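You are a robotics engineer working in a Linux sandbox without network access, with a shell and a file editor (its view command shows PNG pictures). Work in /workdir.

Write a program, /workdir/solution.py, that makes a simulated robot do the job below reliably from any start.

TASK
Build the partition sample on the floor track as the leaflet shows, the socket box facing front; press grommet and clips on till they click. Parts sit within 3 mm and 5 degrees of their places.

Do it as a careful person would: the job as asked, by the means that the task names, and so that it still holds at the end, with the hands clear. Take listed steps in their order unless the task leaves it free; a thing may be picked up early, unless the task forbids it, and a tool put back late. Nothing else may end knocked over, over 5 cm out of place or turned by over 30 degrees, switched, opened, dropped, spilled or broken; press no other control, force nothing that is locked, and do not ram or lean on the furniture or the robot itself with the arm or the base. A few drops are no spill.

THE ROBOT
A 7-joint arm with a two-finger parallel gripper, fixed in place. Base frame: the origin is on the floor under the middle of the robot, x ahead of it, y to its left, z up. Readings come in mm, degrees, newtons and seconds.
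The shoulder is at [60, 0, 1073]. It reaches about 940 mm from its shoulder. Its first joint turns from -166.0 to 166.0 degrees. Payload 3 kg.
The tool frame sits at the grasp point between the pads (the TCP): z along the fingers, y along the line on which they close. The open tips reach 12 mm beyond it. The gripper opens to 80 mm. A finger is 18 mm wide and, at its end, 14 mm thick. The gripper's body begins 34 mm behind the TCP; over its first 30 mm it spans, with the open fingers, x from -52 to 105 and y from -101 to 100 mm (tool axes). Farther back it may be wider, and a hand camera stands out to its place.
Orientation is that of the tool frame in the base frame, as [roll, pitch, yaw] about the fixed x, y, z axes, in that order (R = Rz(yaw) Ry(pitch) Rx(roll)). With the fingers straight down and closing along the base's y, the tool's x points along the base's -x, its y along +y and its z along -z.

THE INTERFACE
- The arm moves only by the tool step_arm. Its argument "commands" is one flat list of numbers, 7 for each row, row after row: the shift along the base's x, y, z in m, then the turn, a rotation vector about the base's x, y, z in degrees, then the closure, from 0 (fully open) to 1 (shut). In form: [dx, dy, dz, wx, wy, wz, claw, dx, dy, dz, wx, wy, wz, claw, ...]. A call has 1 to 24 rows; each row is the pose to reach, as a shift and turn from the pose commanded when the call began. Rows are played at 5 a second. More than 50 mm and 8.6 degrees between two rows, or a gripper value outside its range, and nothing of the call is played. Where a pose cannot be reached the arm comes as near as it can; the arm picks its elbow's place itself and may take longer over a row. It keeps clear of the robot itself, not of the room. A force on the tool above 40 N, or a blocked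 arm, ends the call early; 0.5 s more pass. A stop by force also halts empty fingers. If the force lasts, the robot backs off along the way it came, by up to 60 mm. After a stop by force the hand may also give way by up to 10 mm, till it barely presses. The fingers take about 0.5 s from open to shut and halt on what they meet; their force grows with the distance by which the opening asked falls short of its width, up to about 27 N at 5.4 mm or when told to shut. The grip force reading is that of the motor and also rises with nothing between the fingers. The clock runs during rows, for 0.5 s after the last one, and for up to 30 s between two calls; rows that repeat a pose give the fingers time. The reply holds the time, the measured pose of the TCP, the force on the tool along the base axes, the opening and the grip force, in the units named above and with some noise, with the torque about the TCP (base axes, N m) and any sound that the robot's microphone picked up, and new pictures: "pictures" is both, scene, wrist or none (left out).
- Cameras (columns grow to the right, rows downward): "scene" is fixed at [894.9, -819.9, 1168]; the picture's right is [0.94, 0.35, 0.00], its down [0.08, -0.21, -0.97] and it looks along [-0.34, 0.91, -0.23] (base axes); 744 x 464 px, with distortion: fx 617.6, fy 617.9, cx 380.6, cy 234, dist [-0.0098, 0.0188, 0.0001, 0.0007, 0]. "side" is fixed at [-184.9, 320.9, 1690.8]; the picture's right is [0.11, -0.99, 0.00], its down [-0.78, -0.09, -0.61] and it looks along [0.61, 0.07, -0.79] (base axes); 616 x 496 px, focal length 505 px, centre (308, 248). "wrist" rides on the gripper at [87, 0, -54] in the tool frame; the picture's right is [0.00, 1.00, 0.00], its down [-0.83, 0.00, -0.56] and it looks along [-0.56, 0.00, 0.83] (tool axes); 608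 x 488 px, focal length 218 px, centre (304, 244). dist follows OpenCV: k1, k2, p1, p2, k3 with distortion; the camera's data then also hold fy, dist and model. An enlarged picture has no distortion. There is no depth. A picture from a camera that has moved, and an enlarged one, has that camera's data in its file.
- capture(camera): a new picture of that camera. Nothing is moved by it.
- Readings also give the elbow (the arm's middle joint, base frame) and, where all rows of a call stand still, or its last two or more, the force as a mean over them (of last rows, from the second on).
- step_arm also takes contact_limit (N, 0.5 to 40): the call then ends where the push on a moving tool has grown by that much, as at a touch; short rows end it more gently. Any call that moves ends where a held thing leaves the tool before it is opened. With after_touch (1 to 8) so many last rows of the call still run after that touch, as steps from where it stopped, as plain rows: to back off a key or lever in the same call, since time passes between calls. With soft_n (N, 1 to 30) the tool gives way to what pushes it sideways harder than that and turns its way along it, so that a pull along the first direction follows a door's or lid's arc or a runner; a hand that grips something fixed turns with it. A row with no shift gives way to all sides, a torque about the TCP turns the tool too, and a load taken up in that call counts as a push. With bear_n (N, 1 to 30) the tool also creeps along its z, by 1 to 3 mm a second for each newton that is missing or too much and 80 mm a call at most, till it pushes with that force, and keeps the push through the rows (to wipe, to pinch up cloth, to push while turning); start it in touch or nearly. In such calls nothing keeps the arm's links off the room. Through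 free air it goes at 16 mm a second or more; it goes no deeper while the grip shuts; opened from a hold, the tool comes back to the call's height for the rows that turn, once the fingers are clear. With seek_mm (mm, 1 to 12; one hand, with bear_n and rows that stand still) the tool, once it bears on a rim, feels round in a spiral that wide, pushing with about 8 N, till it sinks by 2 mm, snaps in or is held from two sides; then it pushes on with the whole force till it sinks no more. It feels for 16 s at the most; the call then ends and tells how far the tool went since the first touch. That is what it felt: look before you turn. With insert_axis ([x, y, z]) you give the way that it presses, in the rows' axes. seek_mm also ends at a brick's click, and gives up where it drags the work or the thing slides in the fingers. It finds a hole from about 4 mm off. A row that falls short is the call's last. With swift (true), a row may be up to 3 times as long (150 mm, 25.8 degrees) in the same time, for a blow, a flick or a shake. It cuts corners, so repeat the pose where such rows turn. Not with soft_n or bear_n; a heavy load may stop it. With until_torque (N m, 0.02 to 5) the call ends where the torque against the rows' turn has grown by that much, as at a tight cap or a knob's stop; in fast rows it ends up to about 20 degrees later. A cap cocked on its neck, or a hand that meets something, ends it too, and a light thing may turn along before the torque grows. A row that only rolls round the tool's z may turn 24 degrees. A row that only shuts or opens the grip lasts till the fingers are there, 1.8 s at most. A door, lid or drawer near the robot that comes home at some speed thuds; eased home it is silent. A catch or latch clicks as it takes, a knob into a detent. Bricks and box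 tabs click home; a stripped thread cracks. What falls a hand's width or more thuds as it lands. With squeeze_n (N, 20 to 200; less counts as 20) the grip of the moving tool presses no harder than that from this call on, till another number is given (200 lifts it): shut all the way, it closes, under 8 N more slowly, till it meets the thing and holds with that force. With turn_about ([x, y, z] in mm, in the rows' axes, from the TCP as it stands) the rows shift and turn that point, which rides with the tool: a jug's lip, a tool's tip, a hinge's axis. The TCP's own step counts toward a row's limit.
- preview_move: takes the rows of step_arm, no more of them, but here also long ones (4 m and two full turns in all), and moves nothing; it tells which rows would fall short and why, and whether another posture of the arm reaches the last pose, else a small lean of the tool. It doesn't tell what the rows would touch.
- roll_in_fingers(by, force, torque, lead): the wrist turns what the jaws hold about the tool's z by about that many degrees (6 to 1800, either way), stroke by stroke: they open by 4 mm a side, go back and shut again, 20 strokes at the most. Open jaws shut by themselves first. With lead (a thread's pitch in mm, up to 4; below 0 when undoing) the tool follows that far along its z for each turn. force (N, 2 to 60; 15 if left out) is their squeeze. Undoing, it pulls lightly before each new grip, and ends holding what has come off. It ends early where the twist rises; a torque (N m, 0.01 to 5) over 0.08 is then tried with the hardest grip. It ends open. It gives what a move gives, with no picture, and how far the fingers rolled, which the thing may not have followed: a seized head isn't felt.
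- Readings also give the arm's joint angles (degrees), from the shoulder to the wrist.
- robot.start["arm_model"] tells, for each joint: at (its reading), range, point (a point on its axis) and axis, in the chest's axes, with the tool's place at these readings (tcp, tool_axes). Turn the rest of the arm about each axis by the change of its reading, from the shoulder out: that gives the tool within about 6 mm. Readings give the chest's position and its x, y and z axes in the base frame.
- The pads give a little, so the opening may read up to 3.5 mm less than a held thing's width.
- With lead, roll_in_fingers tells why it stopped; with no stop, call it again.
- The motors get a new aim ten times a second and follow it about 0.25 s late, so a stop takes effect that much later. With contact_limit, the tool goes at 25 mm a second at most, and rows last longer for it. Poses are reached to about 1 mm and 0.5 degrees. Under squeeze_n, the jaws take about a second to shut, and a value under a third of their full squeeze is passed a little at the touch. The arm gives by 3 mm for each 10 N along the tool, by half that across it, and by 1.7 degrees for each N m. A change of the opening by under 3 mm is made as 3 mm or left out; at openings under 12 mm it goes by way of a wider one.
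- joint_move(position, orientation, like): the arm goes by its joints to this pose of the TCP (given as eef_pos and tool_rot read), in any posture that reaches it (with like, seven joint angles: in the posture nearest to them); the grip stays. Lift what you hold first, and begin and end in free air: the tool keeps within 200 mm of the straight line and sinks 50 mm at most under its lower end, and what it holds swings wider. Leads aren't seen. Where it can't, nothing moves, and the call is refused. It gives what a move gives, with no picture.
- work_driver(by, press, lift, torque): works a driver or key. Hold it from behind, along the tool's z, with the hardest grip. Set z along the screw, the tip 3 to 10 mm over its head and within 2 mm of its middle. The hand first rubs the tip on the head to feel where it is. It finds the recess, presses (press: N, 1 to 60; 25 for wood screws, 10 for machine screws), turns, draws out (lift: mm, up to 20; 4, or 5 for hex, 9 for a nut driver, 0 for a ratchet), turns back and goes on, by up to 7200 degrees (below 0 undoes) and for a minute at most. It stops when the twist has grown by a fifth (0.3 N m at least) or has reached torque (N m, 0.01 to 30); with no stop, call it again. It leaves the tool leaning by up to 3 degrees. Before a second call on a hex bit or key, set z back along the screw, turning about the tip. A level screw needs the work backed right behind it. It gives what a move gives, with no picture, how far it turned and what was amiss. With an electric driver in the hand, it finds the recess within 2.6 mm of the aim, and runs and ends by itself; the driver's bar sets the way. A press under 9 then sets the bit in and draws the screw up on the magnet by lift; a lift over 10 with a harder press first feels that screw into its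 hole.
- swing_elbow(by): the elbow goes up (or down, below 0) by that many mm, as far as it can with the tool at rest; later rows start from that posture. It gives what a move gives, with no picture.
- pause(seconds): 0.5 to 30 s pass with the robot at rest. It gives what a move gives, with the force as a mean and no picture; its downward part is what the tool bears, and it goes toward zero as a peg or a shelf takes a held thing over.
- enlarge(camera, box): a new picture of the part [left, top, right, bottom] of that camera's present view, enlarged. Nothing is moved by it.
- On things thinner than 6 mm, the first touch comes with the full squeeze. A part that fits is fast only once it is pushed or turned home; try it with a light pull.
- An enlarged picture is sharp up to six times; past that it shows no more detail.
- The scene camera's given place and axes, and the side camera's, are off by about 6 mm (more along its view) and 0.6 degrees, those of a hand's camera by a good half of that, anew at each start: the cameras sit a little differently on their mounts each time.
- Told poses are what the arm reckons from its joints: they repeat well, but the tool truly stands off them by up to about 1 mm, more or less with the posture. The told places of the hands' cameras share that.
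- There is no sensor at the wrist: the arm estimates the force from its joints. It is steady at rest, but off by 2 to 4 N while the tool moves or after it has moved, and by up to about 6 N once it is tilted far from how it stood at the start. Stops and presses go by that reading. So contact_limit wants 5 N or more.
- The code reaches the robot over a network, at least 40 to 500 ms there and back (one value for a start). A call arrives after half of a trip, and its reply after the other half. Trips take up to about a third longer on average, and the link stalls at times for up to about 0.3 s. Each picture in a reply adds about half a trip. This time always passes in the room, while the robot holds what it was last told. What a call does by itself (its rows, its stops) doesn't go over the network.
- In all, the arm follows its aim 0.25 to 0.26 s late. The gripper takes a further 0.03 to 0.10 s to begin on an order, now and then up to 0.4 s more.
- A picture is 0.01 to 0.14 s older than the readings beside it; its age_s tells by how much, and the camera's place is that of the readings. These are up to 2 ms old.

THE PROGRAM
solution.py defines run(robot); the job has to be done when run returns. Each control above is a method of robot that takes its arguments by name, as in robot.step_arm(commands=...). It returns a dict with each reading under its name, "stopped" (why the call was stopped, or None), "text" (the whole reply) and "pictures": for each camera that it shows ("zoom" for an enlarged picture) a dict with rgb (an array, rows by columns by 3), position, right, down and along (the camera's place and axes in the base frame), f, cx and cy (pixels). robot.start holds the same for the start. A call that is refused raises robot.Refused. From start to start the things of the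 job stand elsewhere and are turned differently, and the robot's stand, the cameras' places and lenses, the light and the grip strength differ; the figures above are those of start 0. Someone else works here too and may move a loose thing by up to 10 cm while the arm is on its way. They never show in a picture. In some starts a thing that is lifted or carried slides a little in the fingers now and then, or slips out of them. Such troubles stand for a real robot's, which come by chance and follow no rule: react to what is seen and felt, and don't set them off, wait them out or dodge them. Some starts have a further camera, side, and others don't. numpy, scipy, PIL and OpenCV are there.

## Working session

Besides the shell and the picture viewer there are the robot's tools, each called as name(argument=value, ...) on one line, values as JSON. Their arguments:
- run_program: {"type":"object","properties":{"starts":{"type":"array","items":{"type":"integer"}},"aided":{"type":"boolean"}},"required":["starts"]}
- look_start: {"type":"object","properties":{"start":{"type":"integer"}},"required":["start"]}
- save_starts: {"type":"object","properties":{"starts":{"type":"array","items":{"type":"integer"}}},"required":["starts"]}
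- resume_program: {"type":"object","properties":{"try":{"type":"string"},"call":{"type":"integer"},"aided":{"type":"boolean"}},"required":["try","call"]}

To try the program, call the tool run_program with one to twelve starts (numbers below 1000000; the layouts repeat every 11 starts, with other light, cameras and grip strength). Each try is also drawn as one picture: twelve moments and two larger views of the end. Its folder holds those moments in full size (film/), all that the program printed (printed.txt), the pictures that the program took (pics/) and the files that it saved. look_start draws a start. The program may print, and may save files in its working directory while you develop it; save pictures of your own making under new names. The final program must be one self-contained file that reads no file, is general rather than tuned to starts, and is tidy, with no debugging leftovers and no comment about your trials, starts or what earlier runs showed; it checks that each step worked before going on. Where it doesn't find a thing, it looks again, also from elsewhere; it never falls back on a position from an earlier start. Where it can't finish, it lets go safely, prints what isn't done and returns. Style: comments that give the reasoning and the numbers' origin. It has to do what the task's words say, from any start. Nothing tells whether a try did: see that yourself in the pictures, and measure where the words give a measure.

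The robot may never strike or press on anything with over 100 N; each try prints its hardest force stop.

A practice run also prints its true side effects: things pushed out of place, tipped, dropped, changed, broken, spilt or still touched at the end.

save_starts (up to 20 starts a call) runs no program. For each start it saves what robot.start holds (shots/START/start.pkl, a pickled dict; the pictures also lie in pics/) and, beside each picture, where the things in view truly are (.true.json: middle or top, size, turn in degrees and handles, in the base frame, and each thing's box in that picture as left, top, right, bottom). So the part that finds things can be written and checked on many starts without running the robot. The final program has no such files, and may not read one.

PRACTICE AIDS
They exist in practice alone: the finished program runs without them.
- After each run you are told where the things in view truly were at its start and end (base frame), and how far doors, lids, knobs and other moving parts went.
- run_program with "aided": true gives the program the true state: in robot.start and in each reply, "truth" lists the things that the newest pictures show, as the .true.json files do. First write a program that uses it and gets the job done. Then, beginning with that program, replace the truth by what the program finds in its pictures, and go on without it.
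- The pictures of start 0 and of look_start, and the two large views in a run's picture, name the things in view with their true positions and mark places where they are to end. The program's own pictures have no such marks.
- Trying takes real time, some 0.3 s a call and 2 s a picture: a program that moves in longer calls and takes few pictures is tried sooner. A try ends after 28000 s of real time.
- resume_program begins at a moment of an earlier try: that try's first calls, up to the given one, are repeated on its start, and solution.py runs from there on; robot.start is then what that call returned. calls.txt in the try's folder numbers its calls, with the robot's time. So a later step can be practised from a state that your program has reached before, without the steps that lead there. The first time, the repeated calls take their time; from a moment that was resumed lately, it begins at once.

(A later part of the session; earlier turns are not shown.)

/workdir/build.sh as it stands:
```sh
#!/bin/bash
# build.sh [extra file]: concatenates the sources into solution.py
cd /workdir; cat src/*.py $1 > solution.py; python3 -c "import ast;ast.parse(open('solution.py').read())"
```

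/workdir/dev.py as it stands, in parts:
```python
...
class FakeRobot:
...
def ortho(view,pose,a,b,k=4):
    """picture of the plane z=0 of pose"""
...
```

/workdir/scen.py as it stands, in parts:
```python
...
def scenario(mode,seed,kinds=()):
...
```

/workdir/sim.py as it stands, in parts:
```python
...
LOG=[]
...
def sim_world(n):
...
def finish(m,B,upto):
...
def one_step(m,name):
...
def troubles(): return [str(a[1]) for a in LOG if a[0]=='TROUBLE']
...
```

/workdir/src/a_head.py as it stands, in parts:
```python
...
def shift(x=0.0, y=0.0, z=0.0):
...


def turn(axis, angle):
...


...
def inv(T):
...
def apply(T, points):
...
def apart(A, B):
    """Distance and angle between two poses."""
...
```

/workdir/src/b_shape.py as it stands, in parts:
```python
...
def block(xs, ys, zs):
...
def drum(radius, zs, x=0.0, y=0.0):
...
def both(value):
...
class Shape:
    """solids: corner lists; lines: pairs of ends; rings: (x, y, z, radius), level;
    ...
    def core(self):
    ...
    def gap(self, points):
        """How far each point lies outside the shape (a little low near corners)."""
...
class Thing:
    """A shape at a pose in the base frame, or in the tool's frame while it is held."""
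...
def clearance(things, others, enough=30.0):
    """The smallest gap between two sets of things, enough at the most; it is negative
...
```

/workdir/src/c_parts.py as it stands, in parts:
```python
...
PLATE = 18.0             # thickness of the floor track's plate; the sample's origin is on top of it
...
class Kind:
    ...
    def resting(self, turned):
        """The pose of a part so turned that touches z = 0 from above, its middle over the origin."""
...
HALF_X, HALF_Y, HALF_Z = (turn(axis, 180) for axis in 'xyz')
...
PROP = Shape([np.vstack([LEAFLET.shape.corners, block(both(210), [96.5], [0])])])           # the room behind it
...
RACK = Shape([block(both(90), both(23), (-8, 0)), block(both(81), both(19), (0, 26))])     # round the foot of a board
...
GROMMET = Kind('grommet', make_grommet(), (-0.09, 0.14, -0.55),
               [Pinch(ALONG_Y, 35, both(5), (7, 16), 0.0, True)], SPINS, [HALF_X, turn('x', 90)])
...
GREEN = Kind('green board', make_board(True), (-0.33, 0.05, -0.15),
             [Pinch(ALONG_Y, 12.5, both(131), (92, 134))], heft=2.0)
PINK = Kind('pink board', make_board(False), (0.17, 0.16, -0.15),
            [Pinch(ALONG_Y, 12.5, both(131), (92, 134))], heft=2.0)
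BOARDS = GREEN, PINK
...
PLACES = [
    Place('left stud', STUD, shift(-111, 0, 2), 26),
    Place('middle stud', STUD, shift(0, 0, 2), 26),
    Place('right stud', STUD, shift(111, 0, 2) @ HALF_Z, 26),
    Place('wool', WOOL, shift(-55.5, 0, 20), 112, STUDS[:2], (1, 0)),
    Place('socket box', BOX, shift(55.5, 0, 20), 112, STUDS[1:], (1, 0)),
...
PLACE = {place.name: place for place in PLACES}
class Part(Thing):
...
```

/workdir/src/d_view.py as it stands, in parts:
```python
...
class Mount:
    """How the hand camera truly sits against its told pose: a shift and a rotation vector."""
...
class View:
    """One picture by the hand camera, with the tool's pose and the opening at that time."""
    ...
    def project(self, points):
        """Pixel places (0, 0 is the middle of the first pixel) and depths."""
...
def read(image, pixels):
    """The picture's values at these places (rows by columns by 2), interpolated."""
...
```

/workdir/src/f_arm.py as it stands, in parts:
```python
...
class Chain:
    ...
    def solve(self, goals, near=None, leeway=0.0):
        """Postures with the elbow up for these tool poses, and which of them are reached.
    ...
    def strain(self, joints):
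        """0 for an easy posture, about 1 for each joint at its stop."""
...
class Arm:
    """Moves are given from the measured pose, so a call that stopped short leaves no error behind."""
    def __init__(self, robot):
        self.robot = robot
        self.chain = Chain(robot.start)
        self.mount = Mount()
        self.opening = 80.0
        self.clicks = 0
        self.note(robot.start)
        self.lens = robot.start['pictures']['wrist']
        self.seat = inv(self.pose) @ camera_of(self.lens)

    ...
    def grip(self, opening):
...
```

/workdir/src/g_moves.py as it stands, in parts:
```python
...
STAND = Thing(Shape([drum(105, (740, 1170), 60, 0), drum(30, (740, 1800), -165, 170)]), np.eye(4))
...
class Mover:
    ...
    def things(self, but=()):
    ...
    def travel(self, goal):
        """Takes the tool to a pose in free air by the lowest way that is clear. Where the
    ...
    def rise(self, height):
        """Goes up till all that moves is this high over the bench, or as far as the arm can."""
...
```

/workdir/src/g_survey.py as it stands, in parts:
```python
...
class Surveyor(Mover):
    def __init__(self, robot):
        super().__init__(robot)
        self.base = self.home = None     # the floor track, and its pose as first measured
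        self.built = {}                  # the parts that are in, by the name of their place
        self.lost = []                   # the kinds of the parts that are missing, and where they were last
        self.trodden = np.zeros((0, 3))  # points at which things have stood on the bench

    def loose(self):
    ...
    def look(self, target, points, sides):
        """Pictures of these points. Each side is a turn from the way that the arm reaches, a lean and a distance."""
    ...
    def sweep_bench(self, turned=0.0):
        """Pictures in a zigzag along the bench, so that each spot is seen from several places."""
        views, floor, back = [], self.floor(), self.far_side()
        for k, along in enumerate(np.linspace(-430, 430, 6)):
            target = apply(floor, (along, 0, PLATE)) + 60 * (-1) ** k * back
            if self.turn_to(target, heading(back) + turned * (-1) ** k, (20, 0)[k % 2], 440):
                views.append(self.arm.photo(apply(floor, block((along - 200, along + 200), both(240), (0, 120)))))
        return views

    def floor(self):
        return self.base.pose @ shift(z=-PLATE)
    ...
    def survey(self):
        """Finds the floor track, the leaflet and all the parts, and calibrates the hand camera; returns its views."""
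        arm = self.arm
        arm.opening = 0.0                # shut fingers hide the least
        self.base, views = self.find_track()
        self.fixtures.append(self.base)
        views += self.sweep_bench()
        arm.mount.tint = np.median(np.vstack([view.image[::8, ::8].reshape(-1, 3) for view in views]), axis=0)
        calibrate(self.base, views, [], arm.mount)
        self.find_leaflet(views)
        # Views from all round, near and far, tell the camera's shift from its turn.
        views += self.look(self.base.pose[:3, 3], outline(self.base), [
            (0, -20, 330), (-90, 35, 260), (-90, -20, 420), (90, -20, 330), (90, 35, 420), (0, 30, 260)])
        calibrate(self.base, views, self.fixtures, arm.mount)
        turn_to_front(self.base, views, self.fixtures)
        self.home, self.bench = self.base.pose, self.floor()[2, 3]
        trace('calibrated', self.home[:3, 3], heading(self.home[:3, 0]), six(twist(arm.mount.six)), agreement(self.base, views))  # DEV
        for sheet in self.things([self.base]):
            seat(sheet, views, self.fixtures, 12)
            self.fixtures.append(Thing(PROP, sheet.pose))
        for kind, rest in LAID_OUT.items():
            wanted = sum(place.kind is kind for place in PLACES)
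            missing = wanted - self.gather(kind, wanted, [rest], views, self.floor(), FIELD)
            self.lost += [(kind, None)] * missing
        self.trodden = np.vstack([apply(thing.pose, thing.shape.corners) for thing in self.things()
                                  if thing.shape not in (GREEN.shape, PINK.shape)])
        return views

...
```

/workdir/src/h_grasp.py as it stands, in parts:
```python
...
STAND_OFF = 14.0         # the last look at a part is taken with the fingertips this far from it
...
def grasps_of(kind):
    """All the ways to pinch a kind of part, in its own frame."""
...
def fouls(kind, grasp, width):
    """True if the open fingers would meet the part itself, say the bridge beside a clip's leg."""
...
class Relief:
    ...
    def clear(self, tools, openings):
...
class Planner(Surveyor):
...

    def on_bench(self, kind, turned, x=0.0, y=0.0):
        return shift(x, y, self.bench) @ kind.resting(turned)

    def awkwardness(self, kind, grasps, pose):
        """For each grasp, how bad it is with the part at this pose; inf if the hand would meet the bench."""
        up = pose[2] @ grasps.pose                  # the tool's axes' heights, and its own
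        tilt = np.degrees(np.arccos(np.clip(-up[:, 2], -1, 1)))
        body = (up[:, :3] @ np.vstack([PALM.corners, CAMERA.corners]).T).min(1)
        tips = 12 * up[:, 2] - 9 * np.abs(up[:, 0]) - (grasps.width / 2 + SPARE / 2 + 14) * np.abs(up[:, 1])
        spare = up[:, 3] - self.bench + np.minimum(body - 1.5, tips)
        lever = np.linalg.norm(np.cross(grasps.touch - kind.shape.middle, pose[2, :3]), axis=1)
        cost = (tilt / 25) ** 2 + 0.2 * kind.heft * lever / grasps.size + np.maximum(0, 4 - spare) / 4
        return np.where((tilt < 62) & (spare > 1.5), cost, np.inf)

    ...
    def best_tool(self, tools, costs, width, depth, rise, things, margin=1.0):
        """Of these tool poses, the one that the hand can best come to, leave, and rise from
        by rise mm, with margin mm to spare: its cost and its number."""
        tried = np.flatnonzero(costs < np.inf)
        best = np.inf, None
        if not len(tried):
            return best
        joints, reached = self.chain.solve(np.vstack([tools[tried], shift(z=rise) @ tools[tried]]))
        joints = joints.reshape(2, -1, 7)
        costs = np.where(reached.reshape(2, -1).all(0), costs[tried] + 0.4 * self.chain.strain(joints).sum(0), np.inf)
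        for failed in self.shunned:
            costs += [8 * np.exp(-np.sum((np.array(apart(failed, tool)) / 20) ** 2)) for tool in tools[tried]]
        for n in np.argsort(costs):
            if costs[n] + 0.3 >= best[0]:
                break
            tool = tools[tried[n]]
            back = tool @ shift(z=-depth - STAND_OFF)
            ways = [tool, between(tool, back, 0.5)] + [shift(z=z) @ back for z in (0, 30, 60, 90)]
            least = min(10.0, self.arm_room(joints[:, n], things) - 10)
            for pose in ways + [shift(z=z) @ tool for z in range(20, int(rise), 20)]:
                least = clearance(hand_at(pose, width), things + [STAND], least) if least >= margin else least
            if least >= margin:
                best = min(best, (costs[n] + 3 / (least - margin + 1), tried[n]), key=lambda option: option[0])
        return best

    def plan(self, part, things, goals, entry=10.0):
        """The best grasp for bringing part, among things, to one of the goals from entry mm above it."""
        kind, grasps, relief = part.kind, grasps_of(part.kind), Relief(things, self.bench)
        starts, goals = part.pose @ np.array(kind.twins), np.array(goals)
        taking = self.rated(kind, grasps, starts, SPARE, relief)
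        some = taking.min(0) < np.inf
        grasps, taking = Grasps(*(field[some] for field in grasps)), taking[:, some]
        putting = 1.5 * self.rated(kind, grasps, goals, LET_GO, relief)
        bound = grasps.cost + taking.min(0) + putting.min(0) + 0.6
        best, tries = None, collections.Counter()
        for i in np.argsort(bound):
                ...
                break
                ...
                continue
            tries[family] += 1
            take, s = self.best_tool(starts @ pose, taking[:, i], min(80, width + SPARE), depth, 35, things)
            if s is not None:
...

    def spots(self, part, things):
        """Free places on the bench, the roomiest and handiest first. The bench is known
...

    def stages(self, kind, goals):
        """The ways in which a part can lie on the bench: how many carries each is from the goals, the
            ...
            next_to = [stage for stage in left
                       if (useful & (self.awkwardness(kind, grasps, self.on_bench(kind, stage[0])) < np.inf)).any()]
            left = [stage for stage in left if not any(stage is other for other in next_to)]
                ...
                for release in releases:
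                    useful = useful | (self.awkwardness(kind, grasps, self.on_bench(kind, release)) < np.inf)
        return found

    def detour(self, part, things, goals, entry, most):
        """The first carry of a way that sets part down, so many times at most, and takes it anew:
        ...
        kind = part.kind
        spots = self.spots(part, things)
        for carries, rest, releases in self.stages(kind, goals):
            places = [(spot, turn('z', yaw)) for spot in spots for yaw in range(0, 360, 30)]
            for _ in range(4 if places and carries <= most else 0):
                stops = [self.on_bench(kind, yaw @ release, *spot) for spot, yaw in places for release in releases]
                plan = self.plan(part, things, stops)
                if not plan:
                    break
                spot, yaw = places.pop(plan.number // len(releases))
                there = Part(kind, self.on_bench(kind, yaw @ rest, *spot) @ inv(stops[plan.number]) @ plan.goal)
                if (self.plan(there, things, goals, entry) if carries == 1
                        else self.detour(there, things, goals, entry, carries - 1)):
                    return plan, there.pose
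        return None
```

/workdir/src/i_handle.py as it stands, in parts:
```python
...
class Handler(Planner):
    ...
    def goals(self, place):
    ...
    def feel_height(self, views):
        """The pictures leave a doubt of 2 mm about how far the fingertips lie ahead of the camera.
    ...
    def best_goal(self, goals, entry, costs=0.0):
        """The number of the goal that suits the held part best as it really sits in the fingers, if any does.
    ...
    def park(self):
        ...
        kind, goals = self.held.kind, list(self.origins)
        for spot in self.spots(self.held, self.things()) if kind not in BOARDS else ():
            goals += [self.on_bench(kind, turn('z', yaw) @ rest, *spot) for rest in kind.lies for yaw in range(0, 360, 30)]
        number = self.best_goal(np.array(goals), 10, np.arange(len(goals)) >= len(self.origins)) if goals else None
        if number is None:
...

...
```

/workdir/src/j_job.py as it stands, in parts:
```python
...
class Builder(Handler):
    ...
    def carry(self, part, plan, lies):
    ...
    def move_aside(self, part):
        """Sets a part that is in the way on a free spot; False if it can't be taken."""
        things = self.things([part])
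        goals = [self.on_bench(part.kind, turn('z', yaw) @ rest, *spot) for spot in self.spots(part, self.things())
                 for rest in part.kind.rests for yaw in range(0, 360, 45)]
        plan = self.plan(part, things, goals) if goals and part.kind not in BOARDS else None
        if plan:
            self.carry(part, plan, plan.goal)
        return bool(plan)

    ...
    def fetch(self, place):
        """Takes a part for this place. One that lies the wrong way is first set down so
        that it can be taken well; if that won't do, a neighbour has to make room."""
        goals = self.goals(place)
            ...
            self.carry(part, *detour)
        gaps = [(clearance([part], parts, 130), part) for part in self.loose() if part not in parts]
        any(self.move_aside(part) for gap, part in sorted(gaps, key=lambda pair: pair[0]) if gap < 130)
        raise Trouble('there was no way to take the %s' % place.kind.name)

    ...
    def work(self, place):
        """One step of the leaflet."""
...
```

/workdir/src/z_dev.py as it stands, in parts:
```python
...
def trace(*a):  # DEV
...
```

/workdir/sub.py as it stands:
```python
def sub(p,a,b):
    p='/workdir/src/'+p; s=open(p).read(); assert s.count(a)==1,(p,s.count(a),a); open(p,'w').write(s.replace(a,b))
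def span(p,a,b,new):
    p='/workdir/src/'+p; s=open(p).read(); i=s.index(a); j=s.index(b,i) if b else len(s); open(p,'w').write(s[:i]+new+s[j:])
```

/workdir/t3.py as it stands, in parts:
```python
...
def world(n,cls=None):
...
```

```bash
cd /workdir && cat > t25.py <<'E'
from t3 import *
ims=[]
for n in range(11):
    m,B=world(n); F=B@shift(z=-PLATE)
    if B[:3,1]@(B[:3,3]-m.chain.shoulder)<0: print(n,'front is far')
    r=FakeRobot(n); pic=r.start['pictures']['scene']; v=View(pic,Mount(),np.eye(4),80)
    im=ortho(v,F,(-1000,1000),(-500,500),k=0.2)
    def px(q): q=apply(inv(F),q); return np.int32(np.c_[(q[:,0]+1000)*.2,(500-q[:,1])*.2])
    im=np.ascontiguousarray(read(v.rgb,v.project(apply(F,np.dstack([*np.meshgrid(np.arange(-1000,1000,5.),np.arange(500,-500,-5.)),np.zeros((200,400))])))[0]))
    for t in m.things()+[STAND]:
        for s in t.shape.solids[:1]: cv2.polylines(im,[cv2.convexHull(px(apply(t.pose,s)))],True,(0,255,255),1)
    cv2.rectangle(im,(int(340*.2),int(150*.2)),(int(1660*.2),int(850*.2)),(255,0,0),1)
    cv2.putText(im,str(n),(5,15),0,.5,(255,255,0)); ims.append(im)
ims.append(ims[0]*0)
cv2.imwrite('v/b.png',cv2.cvtColor(np.vstack([np.hstack(ims[k:k+3]) for k in range(0,12,3)]),cv2.COLOR_RGB2BGR))
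E
python3 t25.py
```

```text
(no output)
```

View /workdir/v/b.png

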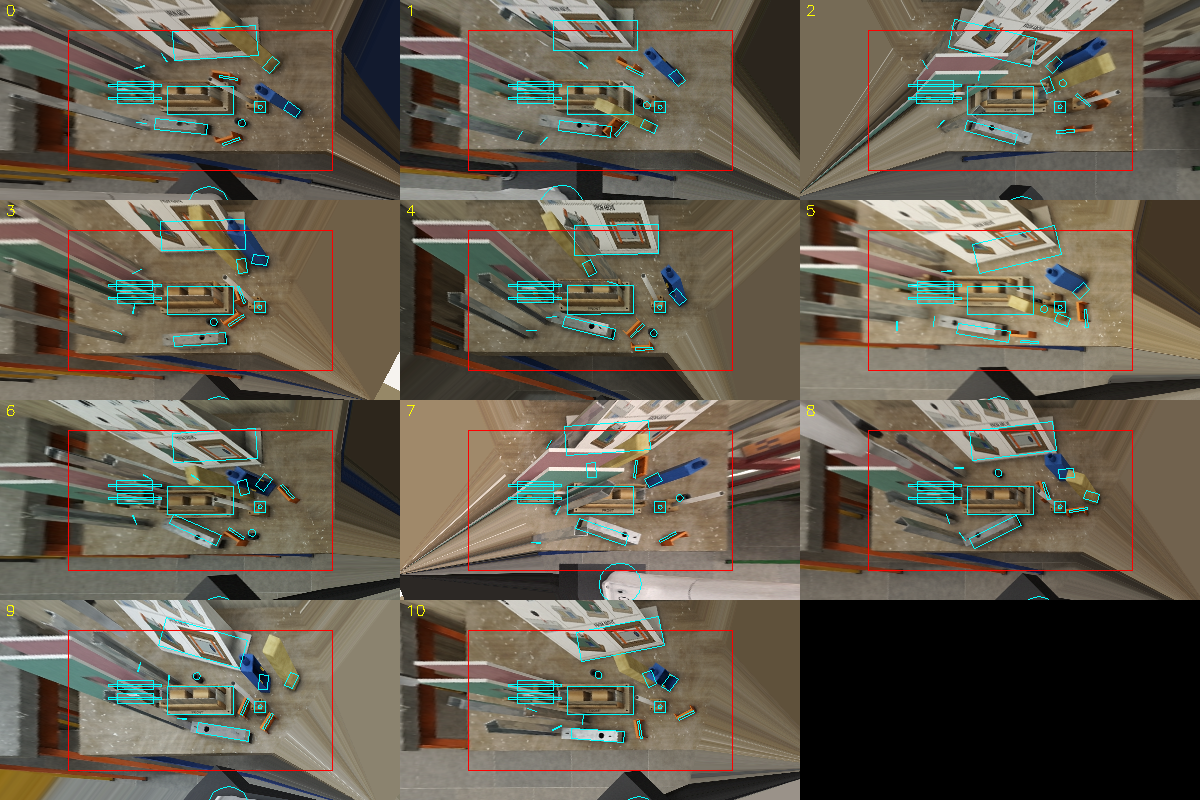

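```bash
cd /workdir && python3 - <<'E'
from sub import *
span('h_grasp.py',"        best, tries = None, collections.Counter()","            take, s = self.best_tool(","""        # Grasps from one direction and near each other mostly fare alike, so each family sends three at a time.
        sent, queue, best = collections.Counter(), [], None
        for i in np.argsort(bound)[:np.isfinite(bound).sum()]:
            family = np.r_[grasps.pose[i, :3, :3].ravel() * 20, grasps.pose[i, :3, 3] / 25].round().astype(int).tobytes()
            queue.append((sent[family] // 3, bound[i], i))
            sent[family] += 1
        queue = (i for _, _, i in sorted(queue) if not fouls(kind, grasps.pose[i], grasps.width[i]))
        for tries, i in enumerate(queue):
            if tries >= 250 or best and (tries >= 40 or bound[i] >= best.cost):
                break
            pose, width, depth = grasps.pose[i], grasps.width[i], grasps.depth[i]
""")
span('h_grasp.py',"    def spots(self","    def stages(self",'''    def spots(self, kind, rest, things):
        """Places on the bench where a part so turned has room, the roomiest and handiest first: poses
        on the bench's top. The bench runs along the floor track and lies under all that has stood on it."""
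        floor, (low, high) = self.floor(), self.trodden
        grid = block(np.arange(low[0] + 40, high[0] - 40, 20), np.arange(low[1] + 40, high[1] - 40, 20), [0])
        points = apply(floor, grid + (0, 0, 10))
        room = np.min([t.shape.gap(apply(inv(t.pose), points)) for t in things], axis=0)
        worth = np.minimum(room, 190) - 0.3 * np.abs(np.linalg.norm((points - self.chain.shoulder)[:, :2], axis=1) - 540)
        found, places = [], []
        for i in np.argsort(-worth):
            if len(found) < 3 and room[i] > 30 and all(np.linalg.norm(grid[i] - other) > 90 for other in found):
                found.append(grid[i])
        for spot, yaw in itertools.product(found, range(0, 360, 30)):
            lying = shift(*spot) @ turn('z', yaw) @ kind.resting(rest)
            inner = apply(lying, kind.shape.core.corners)[:, :2]
            if (inner > low).all() and (inner < high).all() and clearance([Thing(kind.shape, floor @ lying)], things, 12) >= 12:
                places.append(floor @ shift(*spot) @ turn('z', yaw))
        return places

    def free_poses(self, kind, rests, things):
        return [place @ kind.resting(rest) for rest in rests for place in self.spots(kind, rest, things)]

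''')
span('h_grasp.py',"    def on_bench(self","    def awkwardness(","")
s=open('/workdir/src/h_grasp.py').read()
s=s.replace("self.on_bench(kind, stage[0])","self.floor() @ kind.resting(stage[0])").replace("self.awkwardness(kind, grasps, self.on_bench(kind, release))","self.awkwardness(kind, grasps, self.floor() @ kind.resting(release))")
open('/workdir/src/h_grasp.py','w').write(s)
span('h_grasp.py',"        spots = self.spots(part, things)\n",None,'''        for carries, rest, releases in self.stages(kind, goals):
            places = self.spots(kind, rest, things) if carries <= most else []
            for _ in range(4):
                stops = [place @ kind.resting(release) for place in places for release in releases]
                plan = stops and self.plan(part, things, stops)
                if not plan:
                    break
                place = places[plan.number // len(releases)]
                there = Part(kind, place @ kind.resting(rest) @ inv(stops[plan.number]) @ plan.goal)
                if (self.plan(there, things, goals, entry) if carries == 1
                        else self.detour(there, things, goals, entry, carries - 1)):
                    return plan, there.pose
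                places = [other for other in places if apart(place, other)[1] > 35]
        return None


''')
span('i_handle.py',"        for spot in self.spots(self.held","        number = self.best_goal(np.array(goals), 10","""        goals += self.free_poses(kind, kind.lies, self.things()) if kind not in BOARDS else []
""")
span('j_job.py',"        things = self.things([part])\n        goals = [self.on_bench","        if plan:\n            self.carry(part, plan, plan.goal)\n        return bool(plan)","""        goals = self.free_poses(part.kind, part.kind.rests, self.things()) if part.kind not in BOARDS else []
        plan = goals and self.plan(part, self.things([part]), goals)
""")
sub('j_job.py','''that it can be taken well; if that won't do, a neighbour has to make room."""''','''that it can be taken well; if that won't do, it is brought into the open or a neighbour makes room."""''')
sub('j_job.py','''        gaps = [(clearance([part], parts, 130), part) for part in self.loose() if part not in parts]
''','''        gaps = [(clearance([part], parts, 130), part) for part in self.loose()]
''')
span('g_survey.py',"        self.trodden = np.vstack([apply(","        return views\n\n    def gather","""        feet = [thing for thing in self.things() if thing.shape not in (GREEN.shape, PINK.shape)]
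        feet = np.vstack([apply(inv(self.home) @ thing.pose, thing.shape.corners)[:, :2] for thing in feet])
        self.trodden = feet.min(0), feet.max(0)
""")
sub('g_survey.py',"        self.trodden = np.zeros((0, 3))  # points at which things have stood on the bench","        self.trodden = None              # corners of the rectangle in which things have stood, in the track's frame")
E
sed -i 's/^    m.trodden=.*$/    feet=np.vstack([apply(inv(B)@t.pose,t.shape.corners)[:,:2] for t in m.things() if t.shape not in (GREEN.shape,PINK.shape)]); m.trodden=feet.min(0),feet.max(0)/' t3.py
sed -i 's/p.pose=m.on_bench(p.kind,\(.*\),\*xy)/p.pose=shift(*xy,m.bench)@p.kind.resting(\1)/' scen.py
grep -n "on_bench" src/*.py scen.py; cat > one.py <<'E'
import sys
args=sys.argv[1:]; sys.argv=['x','moved','0','0']
from scen import *
for a in args:
    mode,s=('moved' if a[0]=='m' else 'dropped'),int(a[1:])
    m,B,place,p=scenario(mode,s); LOG.clear(); t=time.time(); dev.PATIENCE=4
    ok=one_step(m,place.name)
    print(a,place.name,ok,'%.0fs'%(time.time()-t),troubles())
    for k in m.takes: print('     ',*k)
    sys.stdout.flush()
E
(timeout 560 python3 one.py m126 d207 d216 > v/s0.txt 2>&1 &); timeout 560 python3 one.py d211 d222; sleep 20; cat v/s0.txt
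```

```text
d211 middle stud True 156s ['there was no way to take the stud']
      stud cost 10.4 w 48 d 10 at [-22.2   0.   11.5] tilt 15/15 camz 0.26 r 742
      stud cost 11.1 w 48 d 22 at [-15.    0.   52.4] tilt 40/50 camz 0.64 r 443
      stud cost 1.5 w 48 d 22 at [ 0. -0. 10.] tilt 0/0 camz 0.00 r 430
d222 socket box True 180s ['there was no way to take the box', 'there was no way to take the box']
      box cost 5.1 w 74 d 22 at [ 0.  15.9 46.6] tilt 15/15 camz 0.26 r 719
      box cost 4.0 w 74 d 22 at [ 0.  13.5 41.4] tilt 0/0 camz 0.00 r 613
      box cost 22.1 w 28 d 7 at [ 2.   7.4 88.4] tilt 33/60 camz -0.48 r 386
      box cost 3.6 w 47 d 12 at [ 0.2 -0.  72.7] tilt 5/5 camz -0.09 r 629
m126 right stud False 23s ['the hand met something on its way to the stud', 'the hand met something on its way to the stud', 'the hand met something on its way to the stud', 'the hand met something on its way to the stud']
      stud cost 23.4 w 35 d 7 at [  0.   27.7 133.1] tilt 50/40 camz 0.77 r 858
      stud cost 13.9 w 35 d 22 at [-0.  25.1 82.2] tilt 55/35 camz 0.82 r 582
      stud cost 21.9 w 35 d 22 at [-0.  25.1 82.2] tilt 55/35 camz 0.82 r 582
      stud cost 29.9 w 35 d 22 at [-0.  25.1 82.2] tilt 55/35 camz 0.82 r 582
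      stud cost 37.9 w 35 d 22 at [-0.  25.1 82.2] tilt 55/35 camz 0.82 r 582
d207 middle stud True 97s ['there was no way to take the stud']
      stud cost 1.6 w 48 d 16 at [-13.5   0.   65. ] tilt 0/0 camz 0.00 r 776
      stud cost 10.9 w 48 d 22 at [-15.8   0.   49.2] tilt 45/45 camz 0.71 r 527
      stud cost 1.4 w 48 d 22 at [ 0. -0. 10.] tilt 0/0 camz 0.00 r 479
d216 right clip True 23s []
      clip cost 11.1 w 4 d 16 at [-1.9 42.5  1.7] tilt 35/43 camz -0.57 r 526
      clip cost 15.1 w 4 d 10 at [-17.4  42.5  10.6] tilt 30/48 camz -0.50 r 566
      clip cost 4.7 w 22 d 12 at [ -0.  -20.4  31. ] tilt 0/0 camz -0.00 r 566
```

```bash
cd /workdir && pgrep -af "scen.py|sim.py|one.py"; cat > t26.py <<'E'
import sys
sys.argv=['x','moved','0','0']
from scen import *
m,B,place,p=scenario('moved',126); dev.PATIENCE=1
old=m.ascent
def ascent(pose,height,near=None,step=20.):
    r=old(pose,height,near,step)
    if step==5:
        print('ascent from',pose[:3,3],'to',r[0][-1][:3,3],'turn %.0f'%apart(pose,r[0][-1])[1],'top joints',r[1],'bottom',m.chain.solve([pose]))
    return r
m.ascent=ascent
one_step(m,place.name); print(troubles(),m.arm.joints,m.arm.pose[:3,3],[a for a in LOG if a[0]=='travel'][-1])
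E
timeout 300 python3 t26.py
```

```text
ascent from [448.04 756.75 886.11] to [448.04 756.75 926.11] turn 0 top joints [ 70.9   65.29  -0.57  46.34 -54.57  61.55 -84.7 ] bottom (array([[ 70.85,  69.6 ,  -0.8 ,  44.05, -55.26,  60.26, -82.91]]), array([ True]))
ascent from [ 63.28 610.14 809.28] to [ 63.2  595.14 920.82] turn 0 top joints [ 93.9   61.65  -0.17  46.43 -11.18 125.86 -13.19] bottom (array([[ 95.39,  82.81,  -6.19,  36.  ,  -6.23, 127.63, -14.88]]), array([False]))
['the hand met something on its way to the stud'] [ 96.21  85.33 -11.28  28.    -1.78 128.78 -15.91] [ 73.99 569.36 773.83] ('travel', 8, 28, 3, 'room 25', array([ 93.83,  61.65,   0.  ,  46.43, -11.29, 125.88, -13.13]))
```

```bash
cd /workdir && python3 - <<'E'
from sub import *
sub('h_grasp.py','''        joints, reached = self.chain.solve(np.vstack([tools[tried], shift(z=rise) @ tools[tried]]))
        joints = joints.reshape(2, -1, 7)
        costs = np.where(reached.reshape(2, -1).all(0), costs[tried] + 0.4 * self.chain.strain(joints).sum(0), np.inf)
''','''        backs = tools[tried] @ shift(z=-depth - STAND_OFF)
        joints, reached = self.chain.solve(np.vstack([tools[tried], shift(z=rise) @ tools[tried], backs]))
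        joints = joints.reshape(3, -1, 7)
        costs = np.where(reached.reshape(3, -1).all(0), costs[tried] + 0.27 * self.chain.strain(joints).sum(0), np.inf)
''')
sub('h_grasp.py','''            tool = tools[tried[n]]
            back = tool @ shift(z=-depth - STAND_OFF)
''','''            tool, back = tools[tried[n]], backs[n]
''')
E
export OMP_NUM_THREADS=1 OPENBLAS_NUM_THREADS=1
nohup python3 scen.py dropped 223 70 stud wool box conduit clip > v/d1.txt 2>&1 &
cat > t27.py <<'E'
from sim import *
m,B=sim_world(0); finish(m,B,'grommet'); goals=m.goals(PLACE['grommet'])
g=grasps_of(GROMMET); print(len(g.pose))
lean=lambda P: np.degrees(np.arctan2(P[:,0,2],-P[:,2,2]))
for name,rest in (('up',np.eye(4)),('down',HALF_X),('side',turn('x',90)),('side78',turn('x',78)),('side102',turn('x',102))):
    best=np.inf*np.ones(len(g.pose))
    for tw in GROMMET.twins: best=np.minimum(best,m.awkwardness(GROMMET,g,m.floor()@GROMMET.resting(rest@tw)))
    L=lean(g.pose[best<np.inf]); print(name,len(L),np.unique(L.round()))
print([(c,r[2,:3].round(2).tolist()) for c,r,_ in m.stages(GROMMET,goals)])
print(np.unique(lean(g.pose).round(),return_counts=True))
E
python3 t27.py
```

```text
1800
up 234 [-50. -40. -30. -20. -10.   0.  10.  20.  30.  40.  50.]
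down 22 [-180. -170. -160.  160.  170.  180.]
side 724 [-140. -130. -120. -110. -100.  -90.  -80.  -70.  -60.  -50.  -40.   40.   50.   60.   70.   80.   90.  100.  110.  120.  130.  140.]
side78 734 [-130. -120. -110. -100.  -90.  -80.  -70.  -60.  -50.  -40.  -30.  -20.   20.   30.   40.   50.   60.   70.   80.   90.  100.  110.  120.  130.]
side102 734 [-160. -150. -140. -130. -120. -110. -100.  -90.  -80.  -70.  -60.  -50.   50.   60.   70.   80.   90.  100.  110.  120.  130.  140.  150.  160.]
[(1, [0.0, 0.0, 1.0]), (2, [-1.0, -0.0, 0.0]), (2, [1.0, 0.0, 0.0])]
(array([-180., -170., -160., -150., -140., -130., -120., -110., -100.,  -90.,  -80.,  -70.,  -60.,  -50.,  -40.,  -30.,  -20.,  -10.,    0.,   10.,   20.,   30.,   40.,
         50.,   60.,   70.,   80.,   90.,  100.,  110.,  120.,  130.,  140.,  150.,  160.,  170.,  180.]), array([25, 50, 50, 50, 50, 50, 50, 50, 50, 50, 50, 50, 50, 50, 50, 50, 50, 50, 50, 50, 50, 50, 50, 50, 50, 50, 50, 50, 50, 50, 50, 50, 50, 50, 50, 50, 25]))
```

```bash
cd /workdir && cat v/d1.txt; cat > x_drop.py <<'E'


# DEV harness: lets parts go in mid-carry to gather pictures of fallen parts.
_follow = Arm.follow
def follow(self, poses, **options):
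    poses = list(poses)
    if getattr(self, 'drop', None) is not None and len(poses) > 3:
        n = int(self.drop * (len(poses) - 1)); self.drop = None
        real, asked, count = self.robot, self.opening, [0]
        class Wrap:
            def step_arm(s, commands, **k):
                rows = np.array(commands).reshape(-1, 7)
                for row in rows:
                    if count[0] >= n: row[6] = max(0, 1 - (self.width + 10) / 80) if count[0] < n + 3 else row[6]
                    count[0] += 1
                return real.step_arm(commands=[float(v) for v in rows.ravel()], **k)
        self.robot = Wrap()
        try: ok = _follow(self, poses + poses[-1:] * 3, **options)
        finally: self.robot = real
        self.grip(asked); self.dropped_at = poses[n][:3, 3]
        return ok
    return _follow(self, poses, **options)
Arm.follow = follow


def gather_drops(robot):
    b = Builder(robot); views = b.survey(); b.feel_height(views); arm = b.arm
    rng = np.random.default_rng(int(abs(robot.start['eef_pos'][0] * 10 + robot.start['pictures']['wrist']['rgb'].sum())))
    k = rng.choice([0, 1, 2, 3, 5, 6, 6, 8, 8])
    for i, place in enumerate(PLACES):
        try:
            if i < k:
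                b.work(place); continue
            if place.name == 'right clip' or i > k + 5: break
            b.fetch(place); part = b.held
            goal = b.goals(place)[b.best_goal(b.goals(place), place.entry) or 0]
            arm.drop = rng.uniform(0.35, 1)
            b.travel(shift(z=place.entry + 30) @ goal @ inv(part.pose))
            arm.drop = None
            b.parts.remove(part); b.held = None; arm.grip(0); b.rise(230)
            spot = shift(*arm.dropped_at[:2], b.bench)
            vs = b.look(spot[:3, 3], apply(spot, drum(200, (0, 130))), [(0, 20, 400), (60, -5, 400), (-60, -5, 400), (120, 0, 400), (-120, 0, 400)])
            truth = robot.capture(camera='wrist').get('truth')
            pickle.dump((place.name, [v.number for v in vs], spot, b.bench, arm.mount.tint, b.home,
                         [(getattr(getattr(t, 'kind', None), 'name', 'rack' if t.shape is RACK else 'prop' if t.shape is PROP else 'blob'), t.pose) for t in b.things()]), open('drops.pkl', 'ab'))
            trace('DROPPED', place.name, apply(inv(b.home), arm.dropped_at), [v.number for v in vs])
            b.fixtures.append(Thing(Shape([block(both(40), both(40), (0, 60))]), spot))
        except Trouble as trouble:
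            trace('TROUBLE', trouble); arm.drop = None
            if b.held: b.held = None; arm.grip(80)
            b.rise(230)
run = gather_drops
E
./build.sh x_drop.py
```

```text
226 L6 right clip FAIL [296.  64.] up [-0.  0. -1.] r 683 gap 21 5 takes 19s ['the hand met something on its way to the clip', 'the hand met something on its way to the clip', 'the hand met something on its way to the clip', 'the hand met something on its way to the clip']
228 L8 conduit OK [196. -25.] up [0. 1. 0.] r 562 gap 6 2 takes 10s ['there was no way to take the conduit']
```

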